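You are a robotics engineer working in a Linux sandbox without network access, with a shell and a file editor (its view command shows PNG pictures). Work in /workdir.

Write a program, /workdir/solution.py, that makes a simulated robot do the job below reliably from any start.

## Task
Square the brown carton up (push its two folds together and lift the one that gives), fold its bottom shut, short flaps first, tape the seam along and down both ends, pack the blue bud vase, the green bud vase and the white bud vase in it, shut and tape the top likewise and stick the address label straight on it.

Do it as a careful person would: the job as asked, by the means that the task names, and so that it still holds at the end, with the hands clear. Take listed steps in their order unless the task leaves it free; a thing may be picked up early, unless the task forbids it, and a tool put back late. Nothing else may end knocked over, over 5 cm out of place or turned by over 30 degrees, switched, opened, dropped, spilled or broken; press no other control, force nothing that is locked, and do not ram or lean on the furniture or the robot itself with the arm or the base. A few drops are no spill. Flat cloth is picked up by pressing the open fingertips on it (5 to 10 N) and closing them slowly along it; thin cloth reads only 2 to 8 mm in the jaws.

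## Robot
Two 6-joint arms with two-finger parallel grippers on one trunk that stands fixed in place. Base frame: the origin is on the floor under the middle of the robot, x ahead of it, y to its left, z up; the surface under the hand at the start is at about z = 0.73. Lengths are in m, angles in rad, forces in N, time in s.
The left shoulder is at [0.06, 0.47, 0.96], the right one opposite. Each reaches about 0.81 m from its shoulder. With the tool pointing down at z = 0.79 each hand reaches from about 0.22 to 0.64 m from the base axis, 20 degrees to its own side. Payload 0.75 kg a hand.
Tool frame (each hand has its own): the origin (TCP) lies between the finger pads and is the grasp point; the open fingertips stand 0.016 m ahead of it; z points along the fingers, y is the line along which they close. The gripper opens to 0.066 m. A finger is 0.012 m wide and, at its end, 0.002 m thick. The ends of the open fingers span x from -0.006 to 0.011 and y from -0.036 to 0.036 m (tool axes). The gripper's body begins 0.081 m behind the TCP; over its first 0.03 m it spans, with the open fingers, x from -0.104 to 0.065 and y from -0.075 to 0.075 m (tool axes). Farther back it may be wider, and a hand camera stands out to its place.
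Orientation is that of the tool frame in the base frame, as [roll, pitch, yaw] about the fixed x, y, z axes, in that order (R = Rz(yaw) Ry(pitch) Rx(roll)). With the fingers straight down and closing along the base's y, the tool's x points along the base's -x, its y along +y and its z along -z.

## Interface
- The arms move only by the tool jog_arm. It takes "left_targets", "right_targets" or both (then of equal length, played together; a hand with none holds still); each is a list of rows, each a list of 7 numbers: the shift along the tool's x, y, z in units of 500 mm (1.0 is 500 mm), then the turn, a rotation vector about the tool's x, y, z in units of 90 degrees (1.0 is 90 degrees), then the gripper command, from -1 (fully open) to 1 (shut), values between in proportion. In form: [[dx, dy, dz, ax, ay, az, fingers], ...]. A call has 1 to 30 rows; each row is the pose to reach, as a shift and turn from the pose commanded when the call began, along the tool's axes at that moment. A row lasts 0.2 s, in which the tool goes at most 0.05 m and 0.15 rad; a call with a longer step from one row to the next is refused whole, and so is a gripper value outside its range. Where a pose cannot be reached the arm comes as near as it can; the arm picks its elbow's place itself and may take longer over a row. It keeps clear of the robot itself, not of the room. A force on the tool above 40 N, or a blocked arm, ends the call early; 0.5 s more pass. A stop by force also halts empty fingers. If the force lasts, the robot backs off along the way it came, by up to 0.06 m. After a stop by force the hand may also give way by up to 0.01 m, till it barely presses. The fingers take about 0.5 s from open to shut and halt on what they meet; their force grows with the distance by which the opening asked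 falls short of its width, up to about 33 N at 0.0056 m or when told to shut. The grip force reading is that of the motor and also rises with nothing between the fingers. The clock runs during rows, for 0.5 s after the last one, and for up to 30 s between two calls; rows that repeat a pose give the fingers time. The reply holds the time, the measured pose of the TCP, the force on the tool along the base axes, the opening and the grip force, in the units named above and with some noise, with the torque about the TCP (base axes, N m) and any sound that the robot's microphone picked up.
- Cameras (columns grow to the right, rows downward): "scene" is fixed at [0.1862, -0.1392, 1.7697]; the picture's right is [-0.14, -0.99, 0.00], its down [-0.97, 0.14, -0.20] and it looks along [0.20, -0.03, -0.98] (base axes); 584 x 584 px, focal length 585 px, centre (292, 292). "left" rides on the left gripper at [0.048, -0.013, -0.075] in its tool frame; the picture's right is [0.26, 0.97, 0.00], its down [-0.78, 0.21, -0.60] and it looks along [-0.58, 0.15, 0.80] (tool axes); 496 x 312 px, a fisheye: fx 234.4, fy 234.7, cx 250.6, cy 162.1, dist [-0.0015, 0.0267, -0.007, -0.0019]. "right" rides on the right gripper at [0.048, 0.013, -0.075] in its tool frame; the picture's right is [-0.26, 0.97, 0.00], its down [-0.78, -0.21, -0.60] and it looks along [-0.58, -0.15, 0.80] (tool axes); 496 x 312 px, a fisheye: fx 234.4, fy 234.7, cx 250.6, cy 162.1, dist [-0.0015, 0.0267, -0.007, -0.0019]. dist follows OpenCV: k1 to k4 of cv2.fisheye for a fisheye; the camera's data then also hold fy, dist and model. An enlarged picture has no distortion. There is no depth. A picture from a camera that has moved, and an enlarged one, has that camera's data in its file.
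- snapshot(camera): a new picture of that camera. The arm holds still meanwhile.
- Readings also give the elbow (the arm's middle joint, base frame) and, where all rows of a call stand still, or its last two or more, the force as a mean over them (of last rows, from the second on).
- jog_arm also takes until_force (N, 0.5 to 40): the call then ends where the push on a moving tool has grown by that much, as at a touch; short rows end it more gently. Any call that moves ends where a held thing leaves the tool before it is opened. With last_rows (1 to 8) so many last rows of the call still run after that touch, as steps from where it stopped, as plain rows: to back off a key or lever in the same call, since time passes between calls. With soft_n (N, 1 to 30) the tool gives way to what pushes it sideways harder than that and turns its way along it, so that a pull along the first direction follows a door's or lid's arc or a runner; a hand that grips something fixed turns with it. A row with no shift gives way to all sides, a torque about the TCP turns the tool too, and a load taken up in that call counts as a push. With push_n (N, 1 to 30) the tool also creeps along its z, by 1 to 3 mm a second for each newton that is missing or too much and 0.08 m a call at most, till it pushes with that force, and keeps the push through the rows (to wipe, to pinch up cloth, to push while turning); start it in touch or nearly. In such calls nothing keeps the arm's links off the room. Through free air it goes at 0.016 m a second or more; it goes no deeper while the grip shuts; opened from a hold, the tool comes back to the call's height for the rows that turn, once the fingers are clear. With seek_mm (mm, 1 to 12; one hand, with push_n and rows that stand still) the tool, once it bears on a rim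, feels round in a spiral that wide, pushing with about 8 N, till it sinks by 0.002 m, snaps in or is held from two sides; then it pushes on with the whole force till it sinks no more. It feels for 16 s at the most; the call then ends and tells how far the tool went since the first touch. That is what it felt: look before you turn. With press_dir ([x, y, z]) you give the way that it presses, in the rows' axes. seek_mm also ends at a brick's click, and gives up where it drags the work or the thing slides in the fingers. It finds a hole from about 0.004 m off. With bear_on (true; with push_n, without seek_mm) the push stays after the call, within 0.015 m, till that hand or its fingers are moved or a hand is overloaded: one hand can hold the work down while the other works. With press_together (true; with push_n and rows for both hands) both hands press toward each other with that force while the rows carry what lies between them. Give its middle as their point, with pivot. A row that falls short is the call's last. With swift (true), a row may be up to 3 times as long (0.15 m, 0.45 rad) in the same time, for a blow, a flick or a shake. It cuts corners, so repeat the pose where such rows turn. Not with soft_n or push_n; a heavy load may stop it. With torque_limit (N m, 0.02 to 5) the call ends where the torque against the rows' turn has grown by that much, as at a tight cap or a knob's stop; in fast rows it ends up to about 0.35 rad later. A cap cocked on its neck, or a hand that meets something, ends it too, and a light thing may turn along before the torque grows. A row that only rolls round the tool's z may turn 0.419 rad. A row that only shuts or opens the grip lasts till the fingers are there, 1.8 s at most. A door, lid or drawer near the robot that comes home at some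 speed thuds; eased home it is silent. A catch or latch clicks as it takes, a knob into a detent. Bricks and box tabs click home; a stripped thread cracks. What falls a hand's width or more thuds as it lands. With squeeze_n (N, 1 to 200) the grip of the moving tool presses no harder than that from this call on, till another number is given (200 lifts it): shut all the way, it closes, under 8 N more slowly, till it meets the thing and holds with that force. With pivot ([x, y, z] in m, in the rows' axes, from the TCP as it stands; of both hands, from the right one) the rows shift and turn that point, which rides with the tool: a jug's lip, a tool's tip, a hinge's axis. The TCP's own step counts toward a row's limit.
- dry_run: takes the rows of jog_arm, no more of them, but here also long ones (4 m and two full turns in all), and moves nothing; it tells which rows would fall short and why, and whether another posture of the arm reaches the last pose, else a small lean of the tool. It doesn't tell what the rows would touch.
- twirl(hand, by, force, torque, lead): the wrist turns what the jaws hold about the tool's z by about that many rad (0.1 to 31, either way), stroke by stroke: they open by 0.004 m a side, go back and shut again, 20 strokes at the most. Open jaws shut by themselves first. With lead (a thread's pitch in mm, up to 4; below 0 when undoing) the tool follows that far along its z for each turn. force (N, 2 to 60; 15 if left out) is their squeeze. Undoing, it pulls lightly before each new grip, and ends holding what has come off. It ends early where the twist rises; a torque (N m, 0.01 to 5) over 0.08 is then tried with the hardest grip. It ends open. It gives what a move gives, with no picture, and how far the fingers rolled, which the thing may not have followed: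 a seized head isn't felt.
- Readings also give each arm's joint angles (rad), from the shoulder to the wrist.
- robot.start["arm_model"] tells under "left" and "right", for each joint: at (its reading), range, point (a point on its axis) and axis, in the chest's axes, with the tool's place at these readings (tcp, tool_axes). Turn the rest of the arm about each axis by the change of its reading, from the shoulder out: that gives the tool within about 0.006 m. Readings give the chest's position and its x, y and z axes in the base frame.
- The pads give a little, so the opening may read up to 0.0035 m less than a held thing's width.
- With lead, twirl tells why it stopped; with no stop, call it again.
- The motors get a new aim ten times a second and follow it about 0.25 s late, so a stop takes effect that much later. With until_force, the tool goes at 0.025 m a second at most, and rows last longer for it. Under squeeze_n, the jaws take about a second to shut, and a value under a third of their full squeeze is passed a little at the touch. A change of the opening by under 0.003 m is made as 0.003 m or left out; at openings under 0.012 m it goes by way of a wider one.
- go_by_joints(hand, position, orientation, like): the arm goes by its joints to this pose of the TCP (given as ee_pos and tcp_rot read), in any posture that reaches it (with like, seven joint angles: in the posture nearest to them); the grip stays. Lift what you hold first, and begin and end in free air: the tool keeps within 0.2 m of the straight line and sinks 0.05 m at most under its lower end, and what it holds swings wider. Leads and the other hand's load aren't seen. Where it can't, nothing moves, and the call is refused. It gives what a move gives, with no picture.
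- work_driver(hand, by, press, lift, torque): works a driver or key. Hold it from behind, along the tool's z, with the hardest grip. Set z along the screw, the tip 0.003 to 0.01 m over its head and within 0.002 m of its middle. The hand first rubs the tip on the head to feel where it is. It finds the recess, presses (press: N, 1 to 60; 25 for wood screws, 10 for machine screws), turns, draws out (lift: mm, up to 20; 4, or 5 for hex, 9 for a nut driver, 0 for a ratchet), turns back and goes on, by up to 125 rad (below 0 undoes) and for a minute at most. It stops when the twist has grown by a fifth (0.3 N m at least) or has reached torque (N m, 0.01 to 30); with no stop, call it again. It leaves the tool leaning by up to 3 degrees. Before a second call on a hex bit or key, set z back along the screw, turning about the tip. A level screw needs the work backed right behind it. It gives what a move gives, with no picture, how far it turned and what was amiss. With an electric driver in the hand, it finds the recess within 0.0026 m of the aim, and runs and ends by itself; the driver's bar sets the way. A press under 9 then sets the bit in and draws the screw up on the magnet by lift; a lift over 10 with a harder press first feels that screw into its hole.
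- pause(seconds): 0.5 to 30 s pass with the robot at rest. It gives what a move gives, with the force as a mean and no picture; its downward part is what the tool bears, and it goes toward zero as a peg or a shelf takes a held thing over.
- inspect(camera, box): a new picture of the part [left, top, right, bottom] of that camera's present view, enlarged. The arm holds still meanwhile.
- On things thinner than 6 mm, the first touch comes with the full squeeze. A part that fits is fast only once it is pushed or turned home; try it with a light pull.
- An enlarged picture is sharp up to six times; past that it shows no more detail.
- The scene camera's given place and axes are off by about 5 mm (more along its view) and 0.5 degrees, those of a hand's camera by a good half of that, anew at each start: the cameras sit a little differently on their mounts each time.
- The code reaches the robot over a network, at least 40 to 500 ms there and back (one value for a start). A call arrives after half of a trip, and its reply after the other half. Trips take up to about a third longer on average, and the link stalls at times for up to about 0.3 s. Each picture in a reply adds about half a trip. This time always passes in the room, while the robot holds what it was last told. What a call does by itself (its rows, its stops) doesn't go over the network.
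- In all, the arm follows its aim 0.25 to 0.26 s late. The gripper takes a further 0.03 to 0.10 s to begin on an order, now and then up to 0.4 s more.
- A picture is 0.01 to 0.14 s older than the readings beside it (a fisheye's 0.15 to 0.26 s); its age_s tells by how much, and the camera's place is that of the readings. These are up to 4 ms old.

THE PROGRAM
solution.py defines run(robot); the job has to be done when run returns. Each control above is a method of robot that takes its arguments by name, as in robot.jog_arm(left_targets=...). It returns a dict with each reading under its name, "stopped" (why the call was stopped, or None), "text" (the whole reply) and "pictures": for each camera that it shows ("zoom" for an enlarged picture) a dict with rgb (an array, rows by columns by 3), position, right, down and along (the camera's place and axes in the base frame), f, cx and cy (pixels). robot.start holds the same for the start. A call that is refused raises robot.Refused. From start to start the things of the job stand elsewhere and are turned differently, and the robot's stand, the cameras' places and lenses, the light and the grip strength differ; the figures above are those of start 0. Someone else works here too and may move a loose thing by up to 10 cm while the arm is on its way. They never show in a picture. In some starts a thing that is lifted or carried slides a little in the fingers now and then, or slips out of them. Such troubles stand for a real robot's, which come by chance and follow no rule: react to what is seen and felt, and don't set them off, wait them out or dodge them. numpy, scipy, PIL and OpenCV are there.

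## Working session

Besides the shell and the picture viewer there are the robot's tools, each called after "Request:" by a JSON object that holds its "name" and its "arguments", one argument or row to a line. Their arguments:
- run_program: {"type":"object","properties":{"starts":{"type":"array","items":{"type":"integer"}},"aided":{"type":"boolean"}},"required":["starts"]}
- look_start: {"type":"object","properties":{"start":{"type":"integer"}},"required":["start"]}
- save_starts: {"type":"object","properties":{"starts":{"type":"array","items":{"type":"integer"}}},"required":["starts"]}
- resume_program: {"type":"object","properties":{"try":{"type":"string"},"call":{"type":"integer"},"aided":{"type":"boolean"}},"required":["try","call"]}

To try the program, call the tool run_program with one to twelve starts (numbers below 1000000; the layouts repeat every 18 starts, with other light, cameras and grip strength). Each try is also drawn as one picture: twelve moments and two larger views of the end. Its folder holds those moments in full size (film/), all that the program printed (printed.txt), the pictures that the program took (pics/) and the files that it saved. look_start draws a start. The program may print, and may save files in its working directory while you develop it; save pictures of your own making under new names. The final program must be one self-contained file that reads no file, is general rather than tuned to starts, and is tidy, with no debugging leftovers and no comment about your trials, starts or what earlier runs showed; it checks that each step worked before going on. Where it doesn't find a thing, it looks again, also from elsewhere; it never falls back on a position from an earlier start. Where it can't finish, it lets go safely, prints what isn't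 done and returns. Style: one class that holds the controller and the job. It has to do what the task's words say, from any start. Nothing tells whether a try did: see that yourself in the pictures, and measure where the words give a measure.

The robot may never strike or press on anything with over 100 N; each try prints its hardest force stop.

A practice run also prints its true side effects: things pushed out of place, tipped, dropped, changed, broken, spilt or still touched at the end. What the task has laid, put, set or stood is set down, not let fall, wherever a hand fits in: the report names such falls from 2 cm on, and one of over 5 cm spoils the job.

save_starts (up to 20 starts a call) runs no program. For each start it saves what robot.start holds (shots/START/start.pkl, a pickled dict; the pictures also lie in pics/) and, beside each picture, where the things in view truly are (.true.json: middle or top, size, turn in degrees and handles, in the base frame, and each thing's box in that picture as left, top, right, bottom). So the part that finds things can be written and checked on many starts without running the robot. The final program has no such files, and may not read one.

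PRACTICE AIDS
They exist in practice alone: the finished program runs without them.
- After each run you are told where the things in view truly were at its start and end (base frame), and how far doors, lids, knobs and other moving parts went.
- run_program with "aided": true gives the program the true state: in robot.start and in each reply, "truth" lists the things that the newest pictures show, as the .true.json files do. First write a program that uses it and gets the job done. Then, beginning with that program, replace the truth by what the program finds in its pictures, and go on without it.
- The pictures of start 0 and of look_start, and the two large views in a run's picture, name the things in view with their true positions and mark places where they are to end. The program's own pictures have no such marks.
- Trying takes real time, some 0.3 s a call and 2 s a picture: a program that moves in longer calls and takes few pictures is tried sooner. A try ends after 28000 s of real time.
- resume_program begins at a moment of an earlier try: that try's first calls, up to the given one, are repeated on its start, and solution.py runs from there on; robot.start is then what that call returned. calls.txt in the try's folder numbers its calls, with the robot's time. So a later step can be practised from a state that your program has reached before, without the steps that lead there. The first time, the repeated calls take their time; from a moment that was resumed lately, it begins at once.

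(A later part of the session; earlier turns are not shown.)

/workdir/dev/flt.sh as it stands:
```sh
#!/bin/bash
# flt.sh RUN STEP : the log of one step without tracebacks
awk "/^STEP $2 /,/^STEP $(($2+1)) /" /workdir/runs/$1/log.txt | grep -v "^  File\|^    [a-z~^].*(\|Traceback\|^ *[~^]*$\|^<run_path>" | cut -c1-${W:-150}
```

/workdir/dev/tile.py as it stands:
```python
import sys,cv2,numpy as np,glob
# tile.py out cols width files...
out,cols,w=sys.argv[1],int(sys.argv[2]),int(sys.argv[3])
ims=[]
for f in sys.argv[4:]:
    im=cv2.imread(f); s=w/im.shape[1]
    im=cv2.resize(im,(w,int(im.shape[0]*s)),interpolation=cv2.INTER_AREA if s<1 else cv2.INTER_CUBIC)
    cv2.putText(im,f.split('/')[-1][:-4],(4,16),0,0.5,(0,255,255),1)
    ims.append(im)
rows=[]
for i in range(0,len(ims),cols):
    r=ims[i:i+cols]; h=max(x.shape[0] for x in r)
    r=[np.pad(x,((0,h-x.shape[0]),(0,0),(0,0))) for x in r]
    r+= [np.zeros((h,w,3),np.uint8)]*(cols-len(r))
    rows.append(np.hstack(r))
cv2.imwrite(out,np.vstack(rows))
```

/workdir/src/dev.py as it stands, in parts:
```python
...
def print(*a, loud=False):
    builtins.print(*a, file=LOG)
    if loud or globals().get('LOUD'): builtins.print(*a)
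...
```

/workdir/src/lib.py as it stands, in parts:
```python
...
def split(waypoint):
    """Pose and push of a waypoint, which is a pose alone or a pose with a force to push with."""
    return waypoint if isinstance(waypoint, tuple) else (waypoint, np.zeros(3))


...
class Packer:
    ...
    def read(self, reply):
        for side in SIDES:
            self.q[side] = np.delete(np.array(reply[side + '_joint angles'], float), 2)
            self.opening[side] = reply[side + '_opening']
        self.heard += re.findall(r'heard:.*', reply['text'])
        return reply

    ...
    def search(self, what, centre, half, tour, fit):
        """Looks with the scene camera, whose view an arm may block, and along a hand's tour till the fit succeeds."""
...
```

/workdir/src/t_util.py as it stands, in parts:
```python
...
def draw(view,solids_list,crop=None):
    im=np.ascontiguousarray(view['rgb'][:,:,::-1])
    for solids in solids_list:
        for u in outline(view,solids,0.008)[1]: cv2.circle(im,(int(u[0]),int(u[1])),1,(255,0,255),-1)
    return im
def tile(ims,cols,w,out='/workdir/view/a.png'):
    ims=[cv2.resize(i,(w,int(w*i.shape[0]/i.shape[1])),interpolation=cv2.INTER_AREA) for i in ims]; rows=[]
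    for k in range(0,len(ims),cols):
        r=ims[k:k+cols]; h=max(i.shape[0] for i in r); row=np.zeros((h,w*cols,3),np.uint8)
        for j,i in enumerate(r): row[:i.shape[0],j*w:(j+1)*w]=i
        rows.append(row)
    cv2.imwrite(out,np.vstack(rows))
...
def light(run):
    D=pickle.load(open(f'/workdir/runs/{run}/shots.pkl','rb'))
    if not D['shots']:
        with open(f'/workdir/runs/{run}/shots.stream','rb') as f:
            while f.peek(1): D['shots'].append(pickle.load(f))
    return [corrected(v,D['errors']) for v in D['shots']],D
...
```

```bash
cd /workdir; grep -n "LEG_\|ROLLER_" src/[1-5]_*.py | head; for d in runs/1{18,23,29,33,35,36,47}_start*; do f=$d/log.txt; [ -f $f ] || continue; python3 - $f <<'EOF'
import sys,re
t=open(sys.argv[1]).read()
g=re.search(r'   handle \S+ (\S+)',t)
out=[]
for line in t.splitlines():
    if line.startswith('   lean'): out.append('\n     L'+line.split()[1]+' ')
    m=re.match(r'   gun \[([^\]]*)\] \[([^\]]*)\] (.*)',line)
    if not m: continue
    v=[float(x) for x in m.group(1).split()]; h=m.group(3)
    tag='S' if 'snap' in h else '+'*h.count('rip') if 'rip' in h else '.'
    if len(v)==3 and abs(abs(v[0])-.14)<.001:
        out.append(('d',v[0],v[1],tag))
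    elif len(v)==5 and v[4]>=6: out.append(f'{int(v[4])%10}{tag}' if v[4]>6 else ' '+tag)
s='';prev=None
for o in out:
    if isinstance(o,tuple):
        if prev is not None and prev[1:3]==o[1:3]:
            s+=f'({int(-o[2]*1000)}{o[3]})'; prev=None
        else: prev=o
    else: s+=o; prev=None
print(sys.argv[1][5:18], g and g.group(1), s)
EOF
done 2>&1 | cut -c1-190
```

```text
src/5_moves.py:279:ROLLER_OUT, ROLLER_UP = HALF_L + CARD + 0.012, CARD / 2 + 0.012
src/5_moves.py:281:LEG_STARTS, LEG_TOPS = (-0.039, -0.038, -0.037, -0.033, -0.028, -0.024), (-0.012, -0.012, -0.015, -0.009, -0.012)
src/5_moves.py:282:LEG_MIDDLE, LEG_ENDS = -0.03, (-0.042, -0.04, -0.042, -0.04, -0.036, -0.03)
src/5_moves.py:313:    return max((q[2] for q in postures('right', frame @ gun_at(-0.14, LEG_TOPS[0], degrees) @ grasp)), default=0.0)
src/5_moves.py:316:TAPE_WAY = [gun_at(-0.135, 0.05, 100, 0.06), gun_at(-0.14, LEG_ENDS[0], 114), gun_at(-0.1, 0.014, 85),
src/5_moves.py:318:            gun_at(0.14, LEG_ENDS[0], 28)]
118_start4012 24.7 (42+)(12+) + + + + ++ +(12+)(30.)(27.)(24.)(30.)(27.)(24.)(42.)(40+)
118_start4013 33.1 (42+)(12+) + + + . + +(12+)(30+)(42+)(42S)(12+) + + + + + +(12+)(30+)(42+)
118_start4014 27.3 (42+)(12+) + . .8+ + + +(12+)(30+)(42+)
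118_start4015 33.1 (42+)(12+) + ++ + + + +(12+)(30+)(42+)(42S)(12+) + ++ + + + +(12+)(30+)(42+)
118_start4016 32.5 (42+)(12+) + + + + + +(12+)(30+)(42+)(42+)(12S) + + + + + ++(12+)(30+)(42+)
118_start4017 32.8 (42+)(12+) + + + + + +(12+)(30+)(42+)(42S)(12+) + + + + + +(12+)(30+)(42+)
118_start4018 33.3 (42+)(12+) + + + + + +(12+)(30+)(42+)(42S)(12+) + ++ + + + +(12+)(30+)(42+)
118_start4019 33.1 (42.)(40+)(12+) + + + + + ++(12+)(30+)(42+)
118_start4020 33.0 (42+)(12+) + + .8+ + + +(12+)(30+)(42+)(42+)(12S) + + + + ++ +(12+)(30.)(27.)(24.)(30.)(27.)(24.)(42+)
118_start4021 33.0 (42+)(12+) + + + + .8+ +(12+)(30+)(42+)(42S)(12+) + + + + + +(12+)(30+)(42+)
118_start4022 32.7 (42.)(40+)(12+) + + + + + +(12+)(30+)(42+)(42+)(12S) + + . + + .8+(12+)(30.)(27.)(24.)(30.)(27.)(24.)(42+)
118_start4023 25.5 (42+)(12+) + ++ + + + +(12+)(30+)(42+)(42S)(12+) + + ++ + ++ ++(12+)(30+)(42+)
123_start4024 32.4 (39.)(38+)(12.)(12+) + + + + + +(12S)(30+)(42+)(39+)(12+) + + + + ++ +(12+)(30+)(42.)(40+)
123_start4025 None 
123_start4026 32.7 (39.)(38+)(12+) + + + + + +(12+)(30+)(42+)
123_start4027 29.0 (39+)(12+) + + + + + +(12+)(30+)(42+)(39+)(12+) + + + + ++ +(12+)(30+)(42S)
123_start4028 31.7 (39+)(12.)(12+) . + + + + ++(12+)(30+)(42+)(39+)(12+) + + + . ++ +(12+)(30+)(42+)
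123_start4029 33.0 (39+)(12+) + + + + + +(12+)(30+)(42+)(39+)(12+) + .8+ + + + ++(12+)(30+)(42+)
129_start4042 31.2 (39+)(12.)(12+) + .8+ + + + +(12+)(30+)(42+)(39+)(12+) + + + + ++ +(12+)(30+)(42+)
129_start4043 32.9 (39+)(12+) + + + + + ++(12+)(30+)(42+)(39+)(12+) + ++ + + ++ ++(12+)(30+)(42+)
129_start4044 23.9 (39.)(38+)(12+) . + + + + ++(12+)(30.)(32.)(28.)(30.)(42.)(40+)(39+)(12+) + ++ + . + +(12+)(30.)(32.)(28.)(30.)(42.)(40.)(42.)(40.)
129_start4045 33.1 (39+)(12+) + + + + ++ ++(12.)(12+)(30+)(42+)(39+)(12+) + + + + ++ +(12+)(30+)(42+)
129_start4046 32.7 (39+)(12+) + + + . + ++(12+)(30+)(42.)(40+)(39+)(12+) + + ++ + ++ +(12+)(30+)(42+)
129_start4047 32.6 (39+)(12.)(12.)(15+) + .8+ .8+ .8+ + +(12+)(30+)(42+)(39+)(12+) + + . + ++ +(12+)(30+)(42+)
133_start4030 32.8 (39+)(12+) + + + + + +(12S)(30+)(42+)(39+)(12+) + + + + + +(12+)(30+)(42+)(39+)(12+) + + ++ + ++ +(12+)(30+)(42+)
133_start4031 33.4 (39+)(12+) + + + + + ++(12+)(30+)(42+)(39+)(12+) + + + + + ++(12+)(30+)(42+)
133_start4032 23.7 (39.)(38+)(39.)(38.)(37.)(33.)(28+)(39.)(38.)(37+)
133_start4033 27.5 (39+)(12+) + + + + + +(12+)(30+)(42+)(39+)(12+) + ++ + + ++ ++(12+)(30+)(42S)
133_start4034 33.0 (39+)(12+) + + + + + +(12+)(30+)(42+)(39S)(12+) + + + + + +(12+)(30+)(42+)
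133_start4035 24.8 (39.)(38+)(39+)(12++) + + + + . .8+(12+)(30+)(42+)(39.)(38+)(12+) + + + . + ++(12+)(30+)(42+)
135_start4036 29.3 
     L120 (39+)(12+) + + + + + +(12+)(30+)(42+)
     L124 (39S)(12+) + + .8+ + + ++(12+)(30+)(42+)
135_start4037 32.6 
     L124 (39+)(12+) + + + + + +(12+)(30+)(42+)
     L124 (39+)(12+) + ++ + + + +(12+)(30+)(42+)
135_start4038 32.7 
     L124 (39.)(38+)(12+) + + + + + +(12+)(30+)(42+)
     L124 (39S)(12+) + + + + + .8+(12+)(30+)(42+)
135_start4039 32.5 
     L120 (39+)(12+) + + + . + +(12+)(30+)(42+)
     L124 (39S)(12+) + + + + + +(12+)(30+)(42S)
135_start4040 33.0 
     L124 (39.)(38+)(12+) + + .8+ . ++ ++(12+)(30+)(42+)
     L124 (39.)(38+)(12S)(36+)(12.)(12.)(15.)(9+) + + .8+ .8+ + +(12+)(30+)(42+)
135_start4041 33.4 
     L124 (39.)(38+)(12+) + + .8+ .8+ + +(12+)(30+)(42+)
     L124 (39+)(12+) + + + + + ++(12+)(30+)(42+)
136_start4048 20.5 
     L120 (39.)(38+)(12+) + + + + + +(12+)(30+)(42.)(40.)(42.)(40+)
     L124 (39.)(38+)(12+) + ++ + + ++ +(12+)(30.)(42.)(40.)(42+)
136_start4049 33.3 
     L124 (39+)(12+) + + + + + +(12+)(30+)(42+)
     L124 (39+)(12+) + + + + + +(12+)(30+)(42+)
136_start4050 32.8 
     L124 (39+)(12+) + + + + + ++(12+)(30+)(42+)
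     L124 (39+)(12+) + + + + + ++(12+)(30+)(42+)
136_start4055 26.3 
     L120 (39+)(12+) + + + + + ++(12+)(30+)(42+)
     L124 (39+)(12+) + + .8+ + ++ ++(12+)(30+)(42S)
136_start4059 28.0 
     L124 (39+)(12+) + + + + + +(12+)(30+)(42.)(40.)(42.)(40.)(36.)(30.)
     L124 (39+)(12+) + + + + + +(12+)(30.)(42+)
136_start4062 32.7 
     L124 (39+)(12+) + + + + + +(12+)(30+)(42+)
147_start4052 22.0 
     L116 (39.)(38.)(37+)(12+) + + + .8S
     L112 (39.)(38.)(37.)(33+)(12+) + + + + + ++(12+)(30.)(42.)(40.)(42.)(40.)(36.)(30.)
     L124 (39+)(12S)(36.)(35.)(34.)(30+)(12+) + ++ + + + ++(12+)(30.)(42.)(40.)(42.)(40+)
147_start4054 20.7 
     L116 (39.)(38.)(37+)(12.)(12.)(15.)(9.)(12.) S
     L112 (39.)(38.)(37+)(12+) + . . .8+ + +(12+)(30+)(42.)(40.)(42.)(40+)
     L124 (39.)(38.)(37+)(12.)(12.)(15+) + . + .8+ + +(12.)(12.)(15.)(9+)(30.)(42+)
147_start4058 25.2 
     L118 (39.)(38+)(12+) + + + + + +(12+)(30.)(42+)
     L124 (39S)(12+) + + + + ++ +(12+)(30.)(42+)
147_start4060 32.2 
     L124 (39+)(12.)(12+) + + + + + +(12+)(30+)(42+)
     L124 (39S)(12+) + + + + ++ +(12+)(30+)(42+)
147_start4061 33.0 
     L124 (39.)(38+)(12+) + .8+ .8+ .8+ + ++(12+)(30+)(42+)
     L124 (39+)(12+) + + + + + +(12+)(30.)(42+)
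147_start4063 30.5 
     L124 (39+)(12+) + + + + + ++(12+)(30+)(42+)
     L124 (39+)(12+) + + + + ++ +(12+)(30+)(42+)
```

```bash
cd /workdir; cat src/7_find.py
```

```text
    # ------------------------------------------------------------ finding things

    def find_flat(self, guess=(0.42, -0.22, -np.pi / 2), reach=0.28):
        """Place of the flat carton, and the scene view that shows it. Where that camera misses it, a hand looks too."""
        def sought(views):
            place, score = seek(views, 'brown', flat_shape, guess, reach, np.arange(-90, 90, 4) * DEG, 0.006)
            return place if score > 0.2 else None

        self.scene = self.snapshot('scene')
        place = sought(self.true(self.scene))
        if place is None:
            place = self.search_table('the flat carton', 'right', [*guess[:2], TABLE], 0.4, sought)
            self.park('right')
        view = self.zoom([*place[:2], TABLE], 0.24)
        place, share, _ = refine(self.true(view), 'brown', flat_shape, place, [0.02, 0.02, 0.1])
        if share < 0.4:
            raise Trouble('the flat carton was not found')
        return place, view

    def measure_flat(self, count):
        """Finds the flat carton and calibrates the arms and cameras on it."""
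        self.park()
        place, view = self.find_flat()
        self.blocks.setdefault('wall', [(pose([0.4, place[1] - WALL_GAP - 0.5, 1]), np.array([1, 0.5, 1]))])
        for _ in range(3):
            views, first = [view], place
            for side in SIDES:
                views += self.tour(side, [*place[:2], TABLE], 0.34, count)
                self.park(side)
            place, view = self.find_flat(first, 0.14)
            if norm(place[:2] - first[:2]) < 0.003 and abs(place[2] - first[2]) < DEG:
                break
        else:
            raise Trouble('the flat carton does not keep still')
        for _ in range(2):
            traced = [(view, len(self.places), trace_flat(*self.true(view), place)) for view in views]
            sightings = self.sightings + [sighting for sighting in traced if sighting[2] is not None]
            self.errors, places = calibrate(sightings, self.places + [place], self.errors)
            place = places[-1]
        self.sightings = [(dict(view, rgb=None, maps=None), k, edges) for view, k, edges in sightings]
        self.places = places
        if min(sum(view['camera'] == side for view, _, _ in sightings) for side in SIDES) < 3:
            raise Trouble('the hands did not see enough of the flat carton')
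        self.note_tube([*place, FLAT_SKEW])

    def search(self, what, centre, half, tour, fit):
        """Looks with the scene camera, whose view an arm may block, and along a hand's tour till the fit succeeds."""
        views = self.true(self.zoom(centre, half))
        for view in tour:
            views += self.true(view)
            for some in (views, views[1:], views[-1:])[:len(views) - 1]:
                found = fit(some)
                if found is not None:
                    return found
        raise Trouble(what + ' was not found')

    def search_table(self, what, side, centre, distance, fit):
        return self.search(what, centre, 0.25, self.tour(side, centre, distance, 5, (60, 72, 85)), fit)

    def ground(self, points):
        """Height of what a vase would stand on at these points."""
        over_board = block_distance(board_blocks(self.board)[0], points * [1, 1, 0] + BOARD_TOP * Z) < 0.001
        return np.where(over_board, BOARD_TOP, TABLE)

    def note_vase(self, colour, foot):
        self.vases[colour], self.blocks[colour] = foot, vase_blocks(foot)

    def find_vases(self, colours):
        """Finds the board and the vases that are still to be packed."""
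        def fit(views):
            board, score = seek(views, 'wood', board_shape, [0.38, 0.08, 0], 0.22, np.arange(0, 180, 5) * DEG)
            self.board, share, _ = refine(views, 'wood', board_shape, board, [0.02, 0.02, 0.1])
            feet = [seek_vase(views, colour, np.array([*board[:2], BOARD_TOP]), 0.2, self.ground) for colour in colours]
            return feet if score > 0.2 and share > 0.4 and all(foot is not None for foot in feet) else None

        guess = (0.38, 0.08) if self.board is None else self.board[:2]
        for colour, foot in zip(colours, self.search_table('a vase', 'left', [*guess, BOARD_TOP], 0.32, fit)):
            self.note_vase(colour, foot)
        self.blocks['board'] = board_blocks(self.board)

    def find_label(self):
        def fit(views):
            feeder, _ = seek(views, 'navy', feeder_shape, [0.55, 0.05, 0], 0.25, np.arange(-45, 45, 6) * DEG, 0.005)
            label, score = seek(views, 'paper', label_shape, feeder * [1, 1, 0], 0.045,
                                np.arange(-60, 61, 4) * DEG, 0.003)
            label, share, _ = refine(views, 'paper', label_shape, label, [0.02, 0.02, 0.1], (0.006, 0.003))
            return label if score > 0.18 and share > 0.4 else None

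        guess = (0.53, 0.06) if self.label is None else self.label[:2]
        self.label = self.search_table('the label', 'left', [*guess, LABEL_Z], 0.28, fit)
        self.blocks['feeder'] = feeder_blocks(self.label)

    def find_gun(self):
        """Finds the tape gun on the right of the table or, if it was not laid back, any way up round where it fell."""
        def fit(views):
            shapes = [partial(gun_shape, flipped=flipped) for flipped in faces]
            fits = [seek(views, 'red', shape, [*guess[:2], 0], reach, np.arange(-turn, turn + 1, 4) * DEG)
                    for shape in shapes]
            best = np.argmax([score for _, score in fits])
            gun, share, hits = refine(views, 'red', shapes[best], fits[best][0], [0.02, 0.02, 0.1])
            self.note('gun fit', len(views), gun * [1, 1, 1 / DEG], [round(fit[1], 2) for fit in fits], share, hits)  # dev
            return (gun, faces[best]) if fits[best][1] > 0.2 and share > 0.4 - 0.1 * faces[best] and hits > 40 else None

        if self.gun_home is None:
            guess = np.array([0.58, self.tube[1] - 0.33]) if self.gun is None else self.gun[:2]
            centre, reach, turn, faces = guess + [-0.15, 0.03], 0.22, 60, [False]
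        else:
            centre, guess, reach, turn, faces = self.fallen, self.fallen, 0.4, 180, [False, True]
        self.gun, self.flipped = self.search_table('the tape gun', 'right', [*centre[:2], GUN_Z], 0.36, fit)
        self.blocks['gun'] = gun_blocks(self.gun, self.flipped)
        self.fallen = apply(gun_frame(self.gun, self.flipped), (GUN_HUB + GUN_HANDLE) / 2)

    def keep_watch(self):
        """Looks whether someone has moved the things that stand about, and finds those anew that are moved or lost."""
        self.park()
        before, self.watched = self.watched, self.snapshot('scene')
        finders = [(list(self.vases), partial(self.find_vases, list(self.vases))), (['feeder'], self.find_label),
                   (['gun'], self.find_gun)]
        self.note('watch', [round(float(changed(*self.true(before or self.watched, self.watched), self.blocks[name])), 2) for names, _ in finders for name in names if name in self.blocks])  # dev
        for names, find in finders if self.edge else ():
            if any(name not in self.blocks or changed(*self.true(before, self.watched), self.blocks[name]) > 0.4
                   for name in names):
                with suppress(Trouble):
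                    find()
                self.park()
        if self.site is not None and min(work_margins(self.site, self.obstacles(['carton']), self.edge)) < 0:
            self.site = plan_work(self.obstacles(['carton']), self.edge)[0]

    def note_carton(self, solids, place):
        self.blocks['carton'] = carton_blocks(solids, level(*place[:2], TABLE, place[2]))

    def note_tube(self, tube):
        self.tube, self.stands = np.array(tube), False
        self.note_carton(tube_shape(self.tube, self.upright), self.tube)

    def find_tube(self):
        """Measures the opened carton as it lies, from the scene camera and the right hand. Tells how well it fits."""
        guess, shape = self.tube, partial(tube_shape, shut=self.upright)
        self.park('left')
        views = [*self.tour('right', [*guess[:2], 0.79], 0.36, 2 + self.retrying, (35, 50))]
        self.park('right')
        views.append(self.zoom([*guess[:2], 0.8], 0.3))
        fits = []
        for skew in np.array([90] if self.upright else [90, 65, 40, 20, 5]) * DEG:
            start, _ = seek(self.true(views[-1]), 'brown', shape, skewed(guess, skew), 0.12,
                            np.arange(-40, 41, 4) * DEG, 0.005)
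            fits.append(refine(self.true(*views), 'brown', shape, start, [0.02, 0.02, 0.1, 0.3],
                               (0.02, 0.012, 0.006, 0.003)))
            if fits[-1][1] > 0.7:
                break
        tube, share, _ = max(fits, key=lambda fit: fit[1])
        self.note('tube', tube[:2], tube[2:] / DEG, share)  # dev
        if share < 0.4:
            raise Trouble('the lying carton was not found')
        self.note_tube(tube)
        return share

    def measure_tube(self):
        """Measures the lying carton, however far it has been opened."""
        if self.lifted:
            self.find_tube()
            self.lifted = self.tube[3] > 5 * DEG
        if not self.lifted:
            self.measure_flat(3)

    def lies_still(self):
        view = self.true(self.zoom([*self.tube[:2], TABLE], 0.26))
        now, share, _ = refine(view, 'brown', lambda p: tube_shape([*p, self.tube[3]], self.upright), self.tube[:3],
                               [0.02, 0.02, 0.1], (0.02, 0.01, 0.004))
        leniency = 1 + 2 * np.sin(self.tube[3])
        self.note('lies', (now - self.tube[:3]) * [1000, 1000, 1 / DEG], share)  # dev
        return share > 0.45 and np.all(np.abs(now - self.tube[:3]) < leniency * np.array([0.004, 0.004, 2 * DEG]))

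    def note_box(self, place, short, long):
        """Notes where the carton is expected to stand, square, with its short and long flaps at these angles."""
        self.box, self.stands = np.array([*place[:3], np.pi / 2, *np.array([short, long, short, long]) * DEG]), True
        self.note_carton(box_shape(self.box, self.upright), self.box)

    def fit_box(self, views, guess, reaches=(0.015, 0.008, 0.004, 0.003)):
        spread = [0.02, 0.02, 0.1, 0.05] + [0.15] * 4
        return refine(views, 'brown', partial(box_shape, upright=self.upright), guess, spread, reaches)[:2]

    def find_box(self):
        """Measures the standing carton and its flaps with all cameras. Tells how well it fits."""
        def sought(flaps, degrees):
            shape, turns = partial(box_shape, upright=self.upright), np.arange(-degrees, degrees + 1, 4) * DEG
            return seek(self.true(views[0]), 'brown', shape, [*self.box[:3], np.pi / 2, *flaps], 0.14, turns)[0]

        self.park()
        views = [self.zoom(standing(self.box, self.upright)[:3, 3] + 0.03 * Z, 0.27)]
        guess = sought(self.box[4:], 40)
        self.note_carton(box_shape(guess, self.upright), guess)
        for side in SIDES:
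            views += self.tour(side, standing(guess, self.upright)[:3, 3], 0.36, 1 + self.retrying, (40, 50, 60))
            self.park(side)
        fits = [self.fit_box(self.true(*views), guess)]
        for flaps in FLAP_STATES if fits[0][1] < 0.65 or self.retrying else ():
            fits.append(self.fit_box(self.true(*views), sought(np.tile(flaps, 2) * DEG, 88)))
        box, share = max(fits, key=lambda fit: fit[1] + 0.03 * (fit is fits[0]))
        self.note('box', box[:2], box[2:] / DEG, [round(fit[1], 2) for fit in fits[1:]], share)  # dev
        if share < 0.5:
            raise Trouble('the standing carton was not found')
        box[4:] = np.roll(box[4:], 2 * (abs(wrap(box[2] - self.site[2])) > np.pi / 2))
        box[2] = self.site[2] + wrap(2 * (box[2] - self.site[2])) / 2
        self.box = box
        self.note_carton(box_shape(box, self.upright), box)
        return share

    def find_carton(self, shut):
        """Finds out whether the carton lies or stands and, once its bottom is shut, which way up."""
        lying_fit = standing_fit = 0
        self.upright, self.tube = shut, laid(self.site) if shut else self.tube
        with suppress(Trouble):
            lying_fit = self.find_tube()
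        self.upright = False
        self.note_box(self.site, 90 * shut, 90 * shut)
        with suppress(Trouble):
            standing_fit = self.find_box()
        if not lying_fit and not standing_fit:
            raise Trouble('the carton was not found')
        if lying_fit > standing_fit:
            self.upright = shut
            self.note_tube(self.tube)
        elif shut and not self.seam_is_taped():
            self.upright = True
            self.note_box(self.box, 0, 0)

    def follow_box(self, angles=None):
        """Checks with the scene camera that the carton has shifted little, and gives its frame as it stands now."""
        self.box[4:] = self.box[4:] if angles is None else np.array(angles) * DEG
        view = self.true(self.zoom(standing(self.box, self.upright)[:3, 3], 0.22))
        now, share = self.fit_box(view, self.box, (0.015, 0.008, 0.004))
        self.note('still', (now - self.box)[:2] * 1000, (now - self.box)[2:] / DEG, share)  # dev
        if share < 0.45 or norm(now[:2] - self.box[:2]) > 0.018 or abs(now[2] - self.box[2]) > 8 * DEG:
            raise Trouble('the carton has been moved')
        self.box[:3] = now[:3]
        return standing(self.box, self.upright)
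```

```bash
cd /workdir; W=150 dev/flt.sh 147_start4054 12 | grep -v "   slip\|redder\|^   gun \[" | head -60; echo; W=150 dev/flt.sh 147_start4058 8 | head -50; grep -h ">> 158" runs/147_start4061/log.txt
```

```text
STEP 12 shutting and taping the top
   watch [0.0, 0.0]
   box [ 0.397 -0.215] [142.334  90.952  88.    -11.332  88.704  -8.697] [] 0.9237113402061856
   still [ 0.069 -0.726] [-0.101  0.404  0.     0.629  0.     0.308] 0.9808917197452229
  long l [ 0.389 -0.19   0.834] e[-3  0  2] F[-6 11 11] r [ 0.372 -0.216  0.836] e[1 0 4] F[-6 -3 18]
  two l [ 0.363 -0.194  0.834] e[-4  1  1] F[ 12 -18   4] r [ 0.374 -0.215  0.836] e[3 2 3] F[-2 -2 16]
  held l [ 0.362 -0.192  0.834] e[-5  3  2] F[  8 -12  12] r [ 0.34  -0.255  0.903] e[-1  1  1] F[10  4 -7]
   gun fit 2 [ 0.627 -0.674  2.74 ] [0.63] 0.8598726114649682 135
   gun q [-0.627  0.176  2.217  1.165  0.442  1.458] [-0.627  0.548  2.225  1.997  0.446  0.548] 0.32666136776789323
   gun near 1.0 62
   handle 0.022 21.1
   still [0.851 2.008] [-1.264  1.833  0.     0.     0.     0.   ] 1.0
   lean 124 1.0697204268189056
  aside l [ 0.41  -0.156  0.834] e[2 0 1] F[ 7 -8 14] r [ 0.428 -0.212  1.024] e[-4  1  1] F[ 3  2 -7]
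  in l [ 0.389 -0.177  0.833] e[-3 -2  0] F[ 12 -15  18] r [ 0.216 -0.039  0.99 ] e[0 1 4] F[ 1 -9 -3]
   >> 1183 ['heard: snap']
  ended l [ 0.388 -0.176  0.835] e[-4 -2  2] F[ 1 -1 20] r [ 0.185 -0.01   1.014] e[1 1 2] F[ -1   2 -10]
   >> 1191 ['heard: thud', 'stopped in row 4 (right hand): the held thing left the tool; the commanded pose is now the measured one']
Trouble with shutting and taping the top: the right hand has lost its hold.
TROUBLE 12 call 1194 <run_path>.Trouble: the right hand has lost its hold
ution.py", line 1389, in ferry
   l [ 0.469 -0.08   0.92 ] e[0 0 7] F[ 8 -7 -2] r [ 0.449 -0.654  0.86 ] e[0 0 0] F[-2  3  4]
 [1876] trouble:  
  things []
   watch [0.0]
   gun fit 2 [  0.503  -0.822 -52.083] [0.46, 0.38] 0.6854838709677419 85
   box [ 0.402 -0.216] [141.508  91.121  89.84   84.472  90.562  86.564] [0.63, 0.68, 0.67, 0.8, 0.89] 0.8864795918367347
 [1941] after:  
MARK m13 call 1244 t 1942.1
STEP 13 sticking the label on

STEP 8 packing the blue vase
   watch [0.0, 0.0, 0.0, 0.0, 0.0]
   box [ 0.403 -0.165] [139.882  90.022  -0.397 -11.968   1.258  -8.87 ] [] 0.8858921161825726
   relay [0.33  0.015 0.73 ] 0.021214946393618143
   vase blue [-0.2  0.2  0. ]
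   vase blue [0.2 0.4 0. ]
   neck 0.0201
   >> 581 ['stopped in row 6 (left hand): the held thing left the tool; the commanded pose is now the measured one']
Trouble with packing the blue vase: the left hand has lost its hold.
TROUBLE 8 call 584 <run_path>.Trouble: the left hand has lost its hold
   l [0.344 0.217 0.839] e[1 0 2] F[-1 -1 -9] r [ 0.164 -0.252  0.986] e[1 2 2] F[1 0 0]
 [930] trouble:  
  things []
   watch [0.0, 0.0, 0.0, 0.0]
   box [ 0.403 -0.165] [139.798  90.251   0.864 -11.121   0.794  -9.225] [0.89, 0.72, 0.69, 0.15, 0.12] 0.8925831202046036
   packed blue [0.0, 0.0, 0.07]
   packed blue [0.0, 0.0, 0.1]
   packed blue [0.0, 0.0, 0.02]
   relay [0.33  0.015 0.73 ] 0.021214946393618143
   vase blue [-0.2 -0.2  0. ]
   vase blue [0.2 0.8 0. ]
   neck 0.0197
   seat [ 1.263 -0.213 -0.005] 0.0197
   vase blue [-4.4  0.2  0. ]
   vase blue [-1.4  1.2  0. ]
   neck 0.0194
   seat [ 2.662 -0.335 -0.01 ] 0.0194
   still [ 1.291 -0.35 ] [-0.102  0.363 -1.69   0.     0.     0.606] 1.0
  down l [0.17  0.258 0.985] e[-1  3  1] F[ 3 -4  0] r [ 0.397 -0.2    0.794] e[1 1 1] F[10 10 -2]
   packed blue [0.87, 0.0, 0.07]
 [1065] after:  
MARK m9 call 686 t 1066.8
STEP 9 packing the green vase
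   >> 158 ["right hand out of reach, approached as far as the arm can: row 1 (row 1: the arm can't take that pose from this posture; short by 0.0 m and 0.052 rad)"]
```

```bash
cd /workdir; W=150 dev/flt.sh 147_start4054 12 | grep  "   slip\|>> \|handle" | head -60; grep -n "GUN_GRASP\s*[,=]\|^GUN_\|def on_handle" -A1 src/[1-5]_*.py | head -40; sed -n 1180,1196p runs/147_start4054/calls.txt | cut -c1-220
```

```text
   handle 0.022 21.1
   slip [ 2.498 -1.989 -0.424] [-0.655 -9.884  0.029] [0.98]
   slip [ 0.018 -0.187  0.242] [0.126 1.127 0.504] [0.84, 0.87]
   slip [0.451 0.032 0.237] [ 0.219  0.858 -0.504] [0.8, 0.8]
   slip [0.213 0.49  0.301] [ 0.326 -0.227 -0.851] [0.8, 0.8]
   slip [ 0.63  -0.124  0.281] [0.207 0.379 0.217] [0.77, 0.8]
   slip [0.511 0.536 0.293] [ 0.414  0.469 -1.059] [0.76, 0.8]
   slip [0.19  0.182 0.227] [ 0.064 -1.415  0.038] [0.8, 0.82]
   slip [ 0.907 -0.524  0.081] [-0.045  1.923  0.644] [0.73, 0.8]
   slip [ 0.341 -0.898  0.254] [-0.343 -1.508  2.603] [0.88, 0.93]
   slip [0.49  0.183 0.335] [ 0.275 -1.248  0.235] [1.0, 0.98]
   slip [ 0.771 -1.593  0.097] [-0.65  -2.069  4.692] [0.92, 0.83]
   slip [ 0.524  1.09  -0.052] [0.388 3.885 5.829] [0.9, 0.93]
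   slip [ 0.107 -0.008 -0.066] [-0.046  0.878 -0.852] [0.93, 0.93]
   slip [ 0.181  0.089 -0.076] [-0.016 -0.066  0.982] [0.93, 0.93]
   slip [-0.12  -0.391 -0.088] [-0.285  0.441 -0.913] [0.93, 0.97]
   slip [-0.044  0.336 -0.072] [0.105 0.456 0.224] [0.97, 1.0]
   >> 1183 ['heard: snap']
   slip [ 0.351 -0.213  0.196] [-0.134 -0.732 -2.544] [0.91, 0.97]
   >> 1191 ['heard: thud', 'stopped in row 4 (right hand): the held thing left the tool; the commanded pose is now the measured one']
src/2_models.py:8:GUN_Z = TABLE + 0.029
src/2_models.py:9:GUN_HUB, GUN_HANDLE = np.array([-0.106, 0.06, 0.0]), np.array([-0.227, 0.033, 0.0])
src/2_models.py:10:GUN_MASS, GUN_CENTRE = 0.4, np.array([-0.11, 0.04, 0.0])
src/2_models.py-11-
--
src/2_models.py:87:GUN_RED = [drum(GUN_HUB, (0.037, 0.0235), (0.037, 0.0245)),
src/2_models.py-88-           np.vstack([GUN_HANDLE + octant * ([0.0575, 0.0035, 0.009] + 0.007 * unit(CUBE[1:7]))
--
src/2_models.py:91:GUN_BACK = [np.maximum(GUN_RED[0] * [1, 1, -1], [-1, 0.073, -1]), np.minimum(GUN_RED[1] + 0.008 * Z, [-0.174, 1, 1])]
src/2_models.py-92-
--
src/5_moves.py:274:GUN_GRASP, GUN_OPENING = pose([-0.185, 0.0335, -0.009], tool(0, 51, 180)), 0.053
src/5_moves.py:275:GUN_POINTS = np.vstack([drum(GUN_HUB, (0.055, -0.028), (0.055, 0.028))[::2],
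src/5_moves.py-276-                        grid((0.012, -0.03), (-0.012, 0.03), (-0.028, 0.028)),
--
src/5_moves.py:291:def on_handle(degrees, roll):
src/5_moves.py-292-    """The right hand on the end of the gun's handle. It points to the nose, from so far round on the red side."""
1180 1848.6 s jog_arm
1181 1849.8 s pause
1182 1849.9 s snapshot
1183 1852.8 s jog_arm
1184 1855.5 s jog_arm
1185 1857.3 s jog_arm
1186 1858.5 s pause
1187 1858.7 s snapshot
1188 1860.0 s jog_arm
1189 1866.6 s jog_arm
1190 1870.3 s jog_arm
1191 1872.4 s jog_arm
1192 1873.3 s go_by_joints
1193 1874.2 s go_by_joints
1194 1875.9 s jog_arm
1195 1876.0 s inspect
1196 1878.6 s jog_arm
```

```bash
cd /workdir; for d in runs/1[0-4][0-9]_start*; do f=$d/log.txt; [ -f $f ] || continue; n=$(grep -c "held thing left" $f); [ $n -gt 0 ] && echo "$(basename $d) grip $(grep -m1 '   handle' $f | awk '{print $3}') $(grep 'held thing left' $f | cut -c1-70 | tr '\n' ' ')"; done; echo; for d in runs/1{01,04,18,23,29,33,35,36,47}_start*; do f=$d/log.txt; echo -n "$(basename $d | sed 's/.*start//'):$(grep -m1 '   handle' $f | awk '{print $3}') "; done
```

```text
104_start4006 grip     >> 404 ['heard: thud', 'stopped in row 12 (right hand): the held th 
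104_start4010 grip     >> 657 ['stopped in row 5 (right hand): the held thing left the too 
123_start4024 grip 32.4    >> 791 ['stopped in row 4 (left hand): the held thing left the tool 
129_start4045 grip 33.1    >> 590 ['stopped in row 4 (right hand): the held thing left the too 
133_start4031 grip 33.4    >> 776 ['stopped in row 6 (right hand): the held thing left the too 
133_start4034 grip 33.0    >> 733 ['stopped in row 3 (right hand): the held thing left the too 
136_start4062 grip 32.7    >> 670 ['heard: thud', 'stopped in row 7 (right hand): the held thi 
138_start4062 grip     >> 692 ['stopped in row 1 (right hand): the held thing left the too 
141_start4062 grip     >> 678 ['stopped in row 4 (right hand): the held thing left the too 
142_start4062 grip     >> 1088 ['stopped in row 4 (right hand): the held thing left the to 
147_start4052 grip 22.0    >> 417 ['heard: thud', 'stopped in row 9 (right hand): the held thi 
147_start4054 grip 20.7    >> 1191 ['heard: thud', 'stopped in row 4 (right hand): the held th 
147_start4058 grip 25.2    >> 581 ['stopped in row 6 (left hand): the held thing left the tool 

4000: 4001: 4002: 4003: 4004: 4005: 4006: 4007: 4008: 4009: 4010: 4011: 4012:24.7 4013:33.1 4014:27.3 4015:33.1 4016:32.5 4017:32.8 4018:33.3 4019:33.1 4020:33.0 4021:33.0 4022:32.7 4023:25.5 4024:32.4 4025: 4026:32.7 4027:29.0 4028:31.7 4029:33.0 4042:31.2 4043:32.9 4044:23.9 4045:33.1 4046:32.7 4047:32.6 4030:32.8 4031:33.4 4032:23.7 4033:27.5 4034:33.0 4035:24.8 4036:29.3 4037:32.6 4038:32.7 4039:32.5 4040:33.0 4041:33.4 4048:20.5 4049:33.3 4050:32.8 4055:26.3 4059:28.0 4062:32.7 4052:22.0 4054:20.7 4058:25.2 4060:32.2 4061:33.0 4063:30.5 
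```

```bash
cd /workdir; ls runs/147_start4054/ runs/147_start4054/film | head -40; ls runs/147_start4054/pics | tail -90 | grep png | tr '\n' ' '; cat src/t31.py | head -30
```

```text
runs/147_start4054/:
calls.txt
film
film.png
log.txt
m0.pkl
m1.pkl
m10.pkl
m11.pkl
m12.pkl
m13.pkl
m14.pkl
m2.pkl
m3.pkl
m4.pkl
m5.pkl
m6.pkl
m7.pkl
m8.pkl
m9.pkl
pics
printed.txt
shots.pkl
shots.stream
solution.py

runs/147_start4054/film:
00_0s.png
01_61s.png
02_122s.png
03_259s.png
04_491s.png
05_677s.png
06_922s.png
07_1222s.png
08_1547s.png
09_1759s.png
10_1944s.png
11_2176s.png
800_right.png 804_right.png 807_zoom.png 809_zoom.png 819_zoom.png 823_left.png 828_right.png 830_zoom.png 834_scene.png 837_zoom.png 840_left.png 844_right.png 851_zoom.png 860_zoom.png 864_left.png 869_right.png 871_zoom.png 875_scene.png 878_zoom.png 881_left.png 885_right.png 889_zoom.png 892_left.png 898_right.png 901_right.png 907_right.png 913_right.png 919_right.png 925_right.png 931_right.png 937_zoom.png 947_right.png 948_zoom.png 952_scene.png 955_zoom.png 958_left.png 962_right.png 966_zoom.png 969_left.png 975_right.png 978_right.png 984_right.png 988_zoom.png 998_right.png 999_zoom.png from t_util import *
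import sys
V,D=light(sys.argv[1]); a,b=int(sys.argv[2]),int(sys.argv[3])
cams=sys.argv[6] if len(sys.argv)>6 else 'lrsz'
W=[v for v in V if a<=v['call']<=b and v['camera'][0] in cams]; print([(v['call'],v['camera'][0]) for v in W])
tile([draw(v,[]) for v in W],int(sys.argv[4]) if len(sys.argv)>4 else 4,int(sys.argv[5]) if len(sys.argv)>5 else 400)
```

```bash
cd /workdir; ls runs/147_start4054/pics | grep "^1[01][0-9][0-9]_right.png" | tr '\n' ' '; P=runs/147_start4054/pics; python3 dev/tile.py view/a.png 3 496 $(ls $P/1[01][0-9][0-9]_right.png | tail -18 | sed -n '1p;2p;9p;12p;17p;18p')
```

```text
1013_right.png 1026_right.png 1029_right.png 1035_right.png 1049_right.png 1064_right.png 1107_right.png 1123_right.png 1143_right.png 1148_right.png 1154_right.png 1160_right.png 1167_right.png 1171_right.png 1175_right.png 1179_right.png 1183_right.png 1187_right.png 1197_right.png 
```

```bash
cd /workdir; P=runs/147_start4054/pics; python3 dev/tile.py view/a.png 3 496 $P/1107_right.png $P/1123_right.png $P/1143_right.png $P/1160_right.png $P/1179_right.png $P/1187_right.png; ls view/a.png; ls $P | grep "^1[01][0-9][0-9]" | tr '\n' ' '
```

```text
view/a.png
1003_scene.json 1003_scene.png 1006_zoom.json 1006_zoom.png 1009_left.json 1009_left.png 1013_right.json 1013_right.png 1017_zoom.json 1017_zoom.png 1020_left.json 1020_left.png 1026_right.json 1026_right.png 1029_right.json 1029_right.png 1035_right.json 1035_right.png 1039_zoom.json 1039_zoom.png 1049_right.json 1049_right.png 1050_zoom.json 1050_zoom.png 1054_scene.json 1054_scene.png 1057_zoom.json 1057_zoom.png 1060_left.json 1060_left.png 1064_right.json 1064_right.png 1072_zoom.json 1072_zoom.png 1086_zoom.json 1086_zoom.png 1098_zoom.json 1098_zoom.png 1102_left.json 1102_left.png 1107_right.json 1107_right.png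 1109_zoom.json 1109_zoom.png 1113_scene.json 1113_scene.png 1116_zoom.json 1116_zoom.png 1119_left.json 1119_left.png 1123_right.json 1123_right.png 1130_zoom.json 1130_zoom.png 1139_zoom.json 1139_zoom.png 1143_right.json 1143_right.png 1148_right.json 1148_right.png 1154_right.json 1154_right.png 1155_zoom.json 1155_zoom.png 1160_right.json 1160_right.png 1167_right.json 1167_right.png 1171_right.json 1171_right.png 1175_right.json 1175_right.png 1179_right.json 1179_right.png 1183_right.json 1183_right.png 1187_right.json 1187_right.png 1197_right.json 1197_right.png 
```

```bash
cd /workdir/src; python3 - <<'EOF'
from t_util import *
V,D=light('147_start4054')
W=[v for v in V if 1075<=v['call']<=1200 and v['camera']=='right']
print([v['call'] for v in W])
sel=[W[i] for i in (2,3,4,-9,-6,-3)]
print([v['call'] for v in sel])
tile([draw(v,[]) for v in sel],3,496)
EOF
```

```text
[1088, 1093, 1099, 1105, 1111, 1115, 1119, 1123, 1127, 1131, 1141, 1155, 1162, 1166, 1170, 1174, 1178, 1182, 1187]
[1099, 1105, 1111, 1141, 1166, 1178]
```

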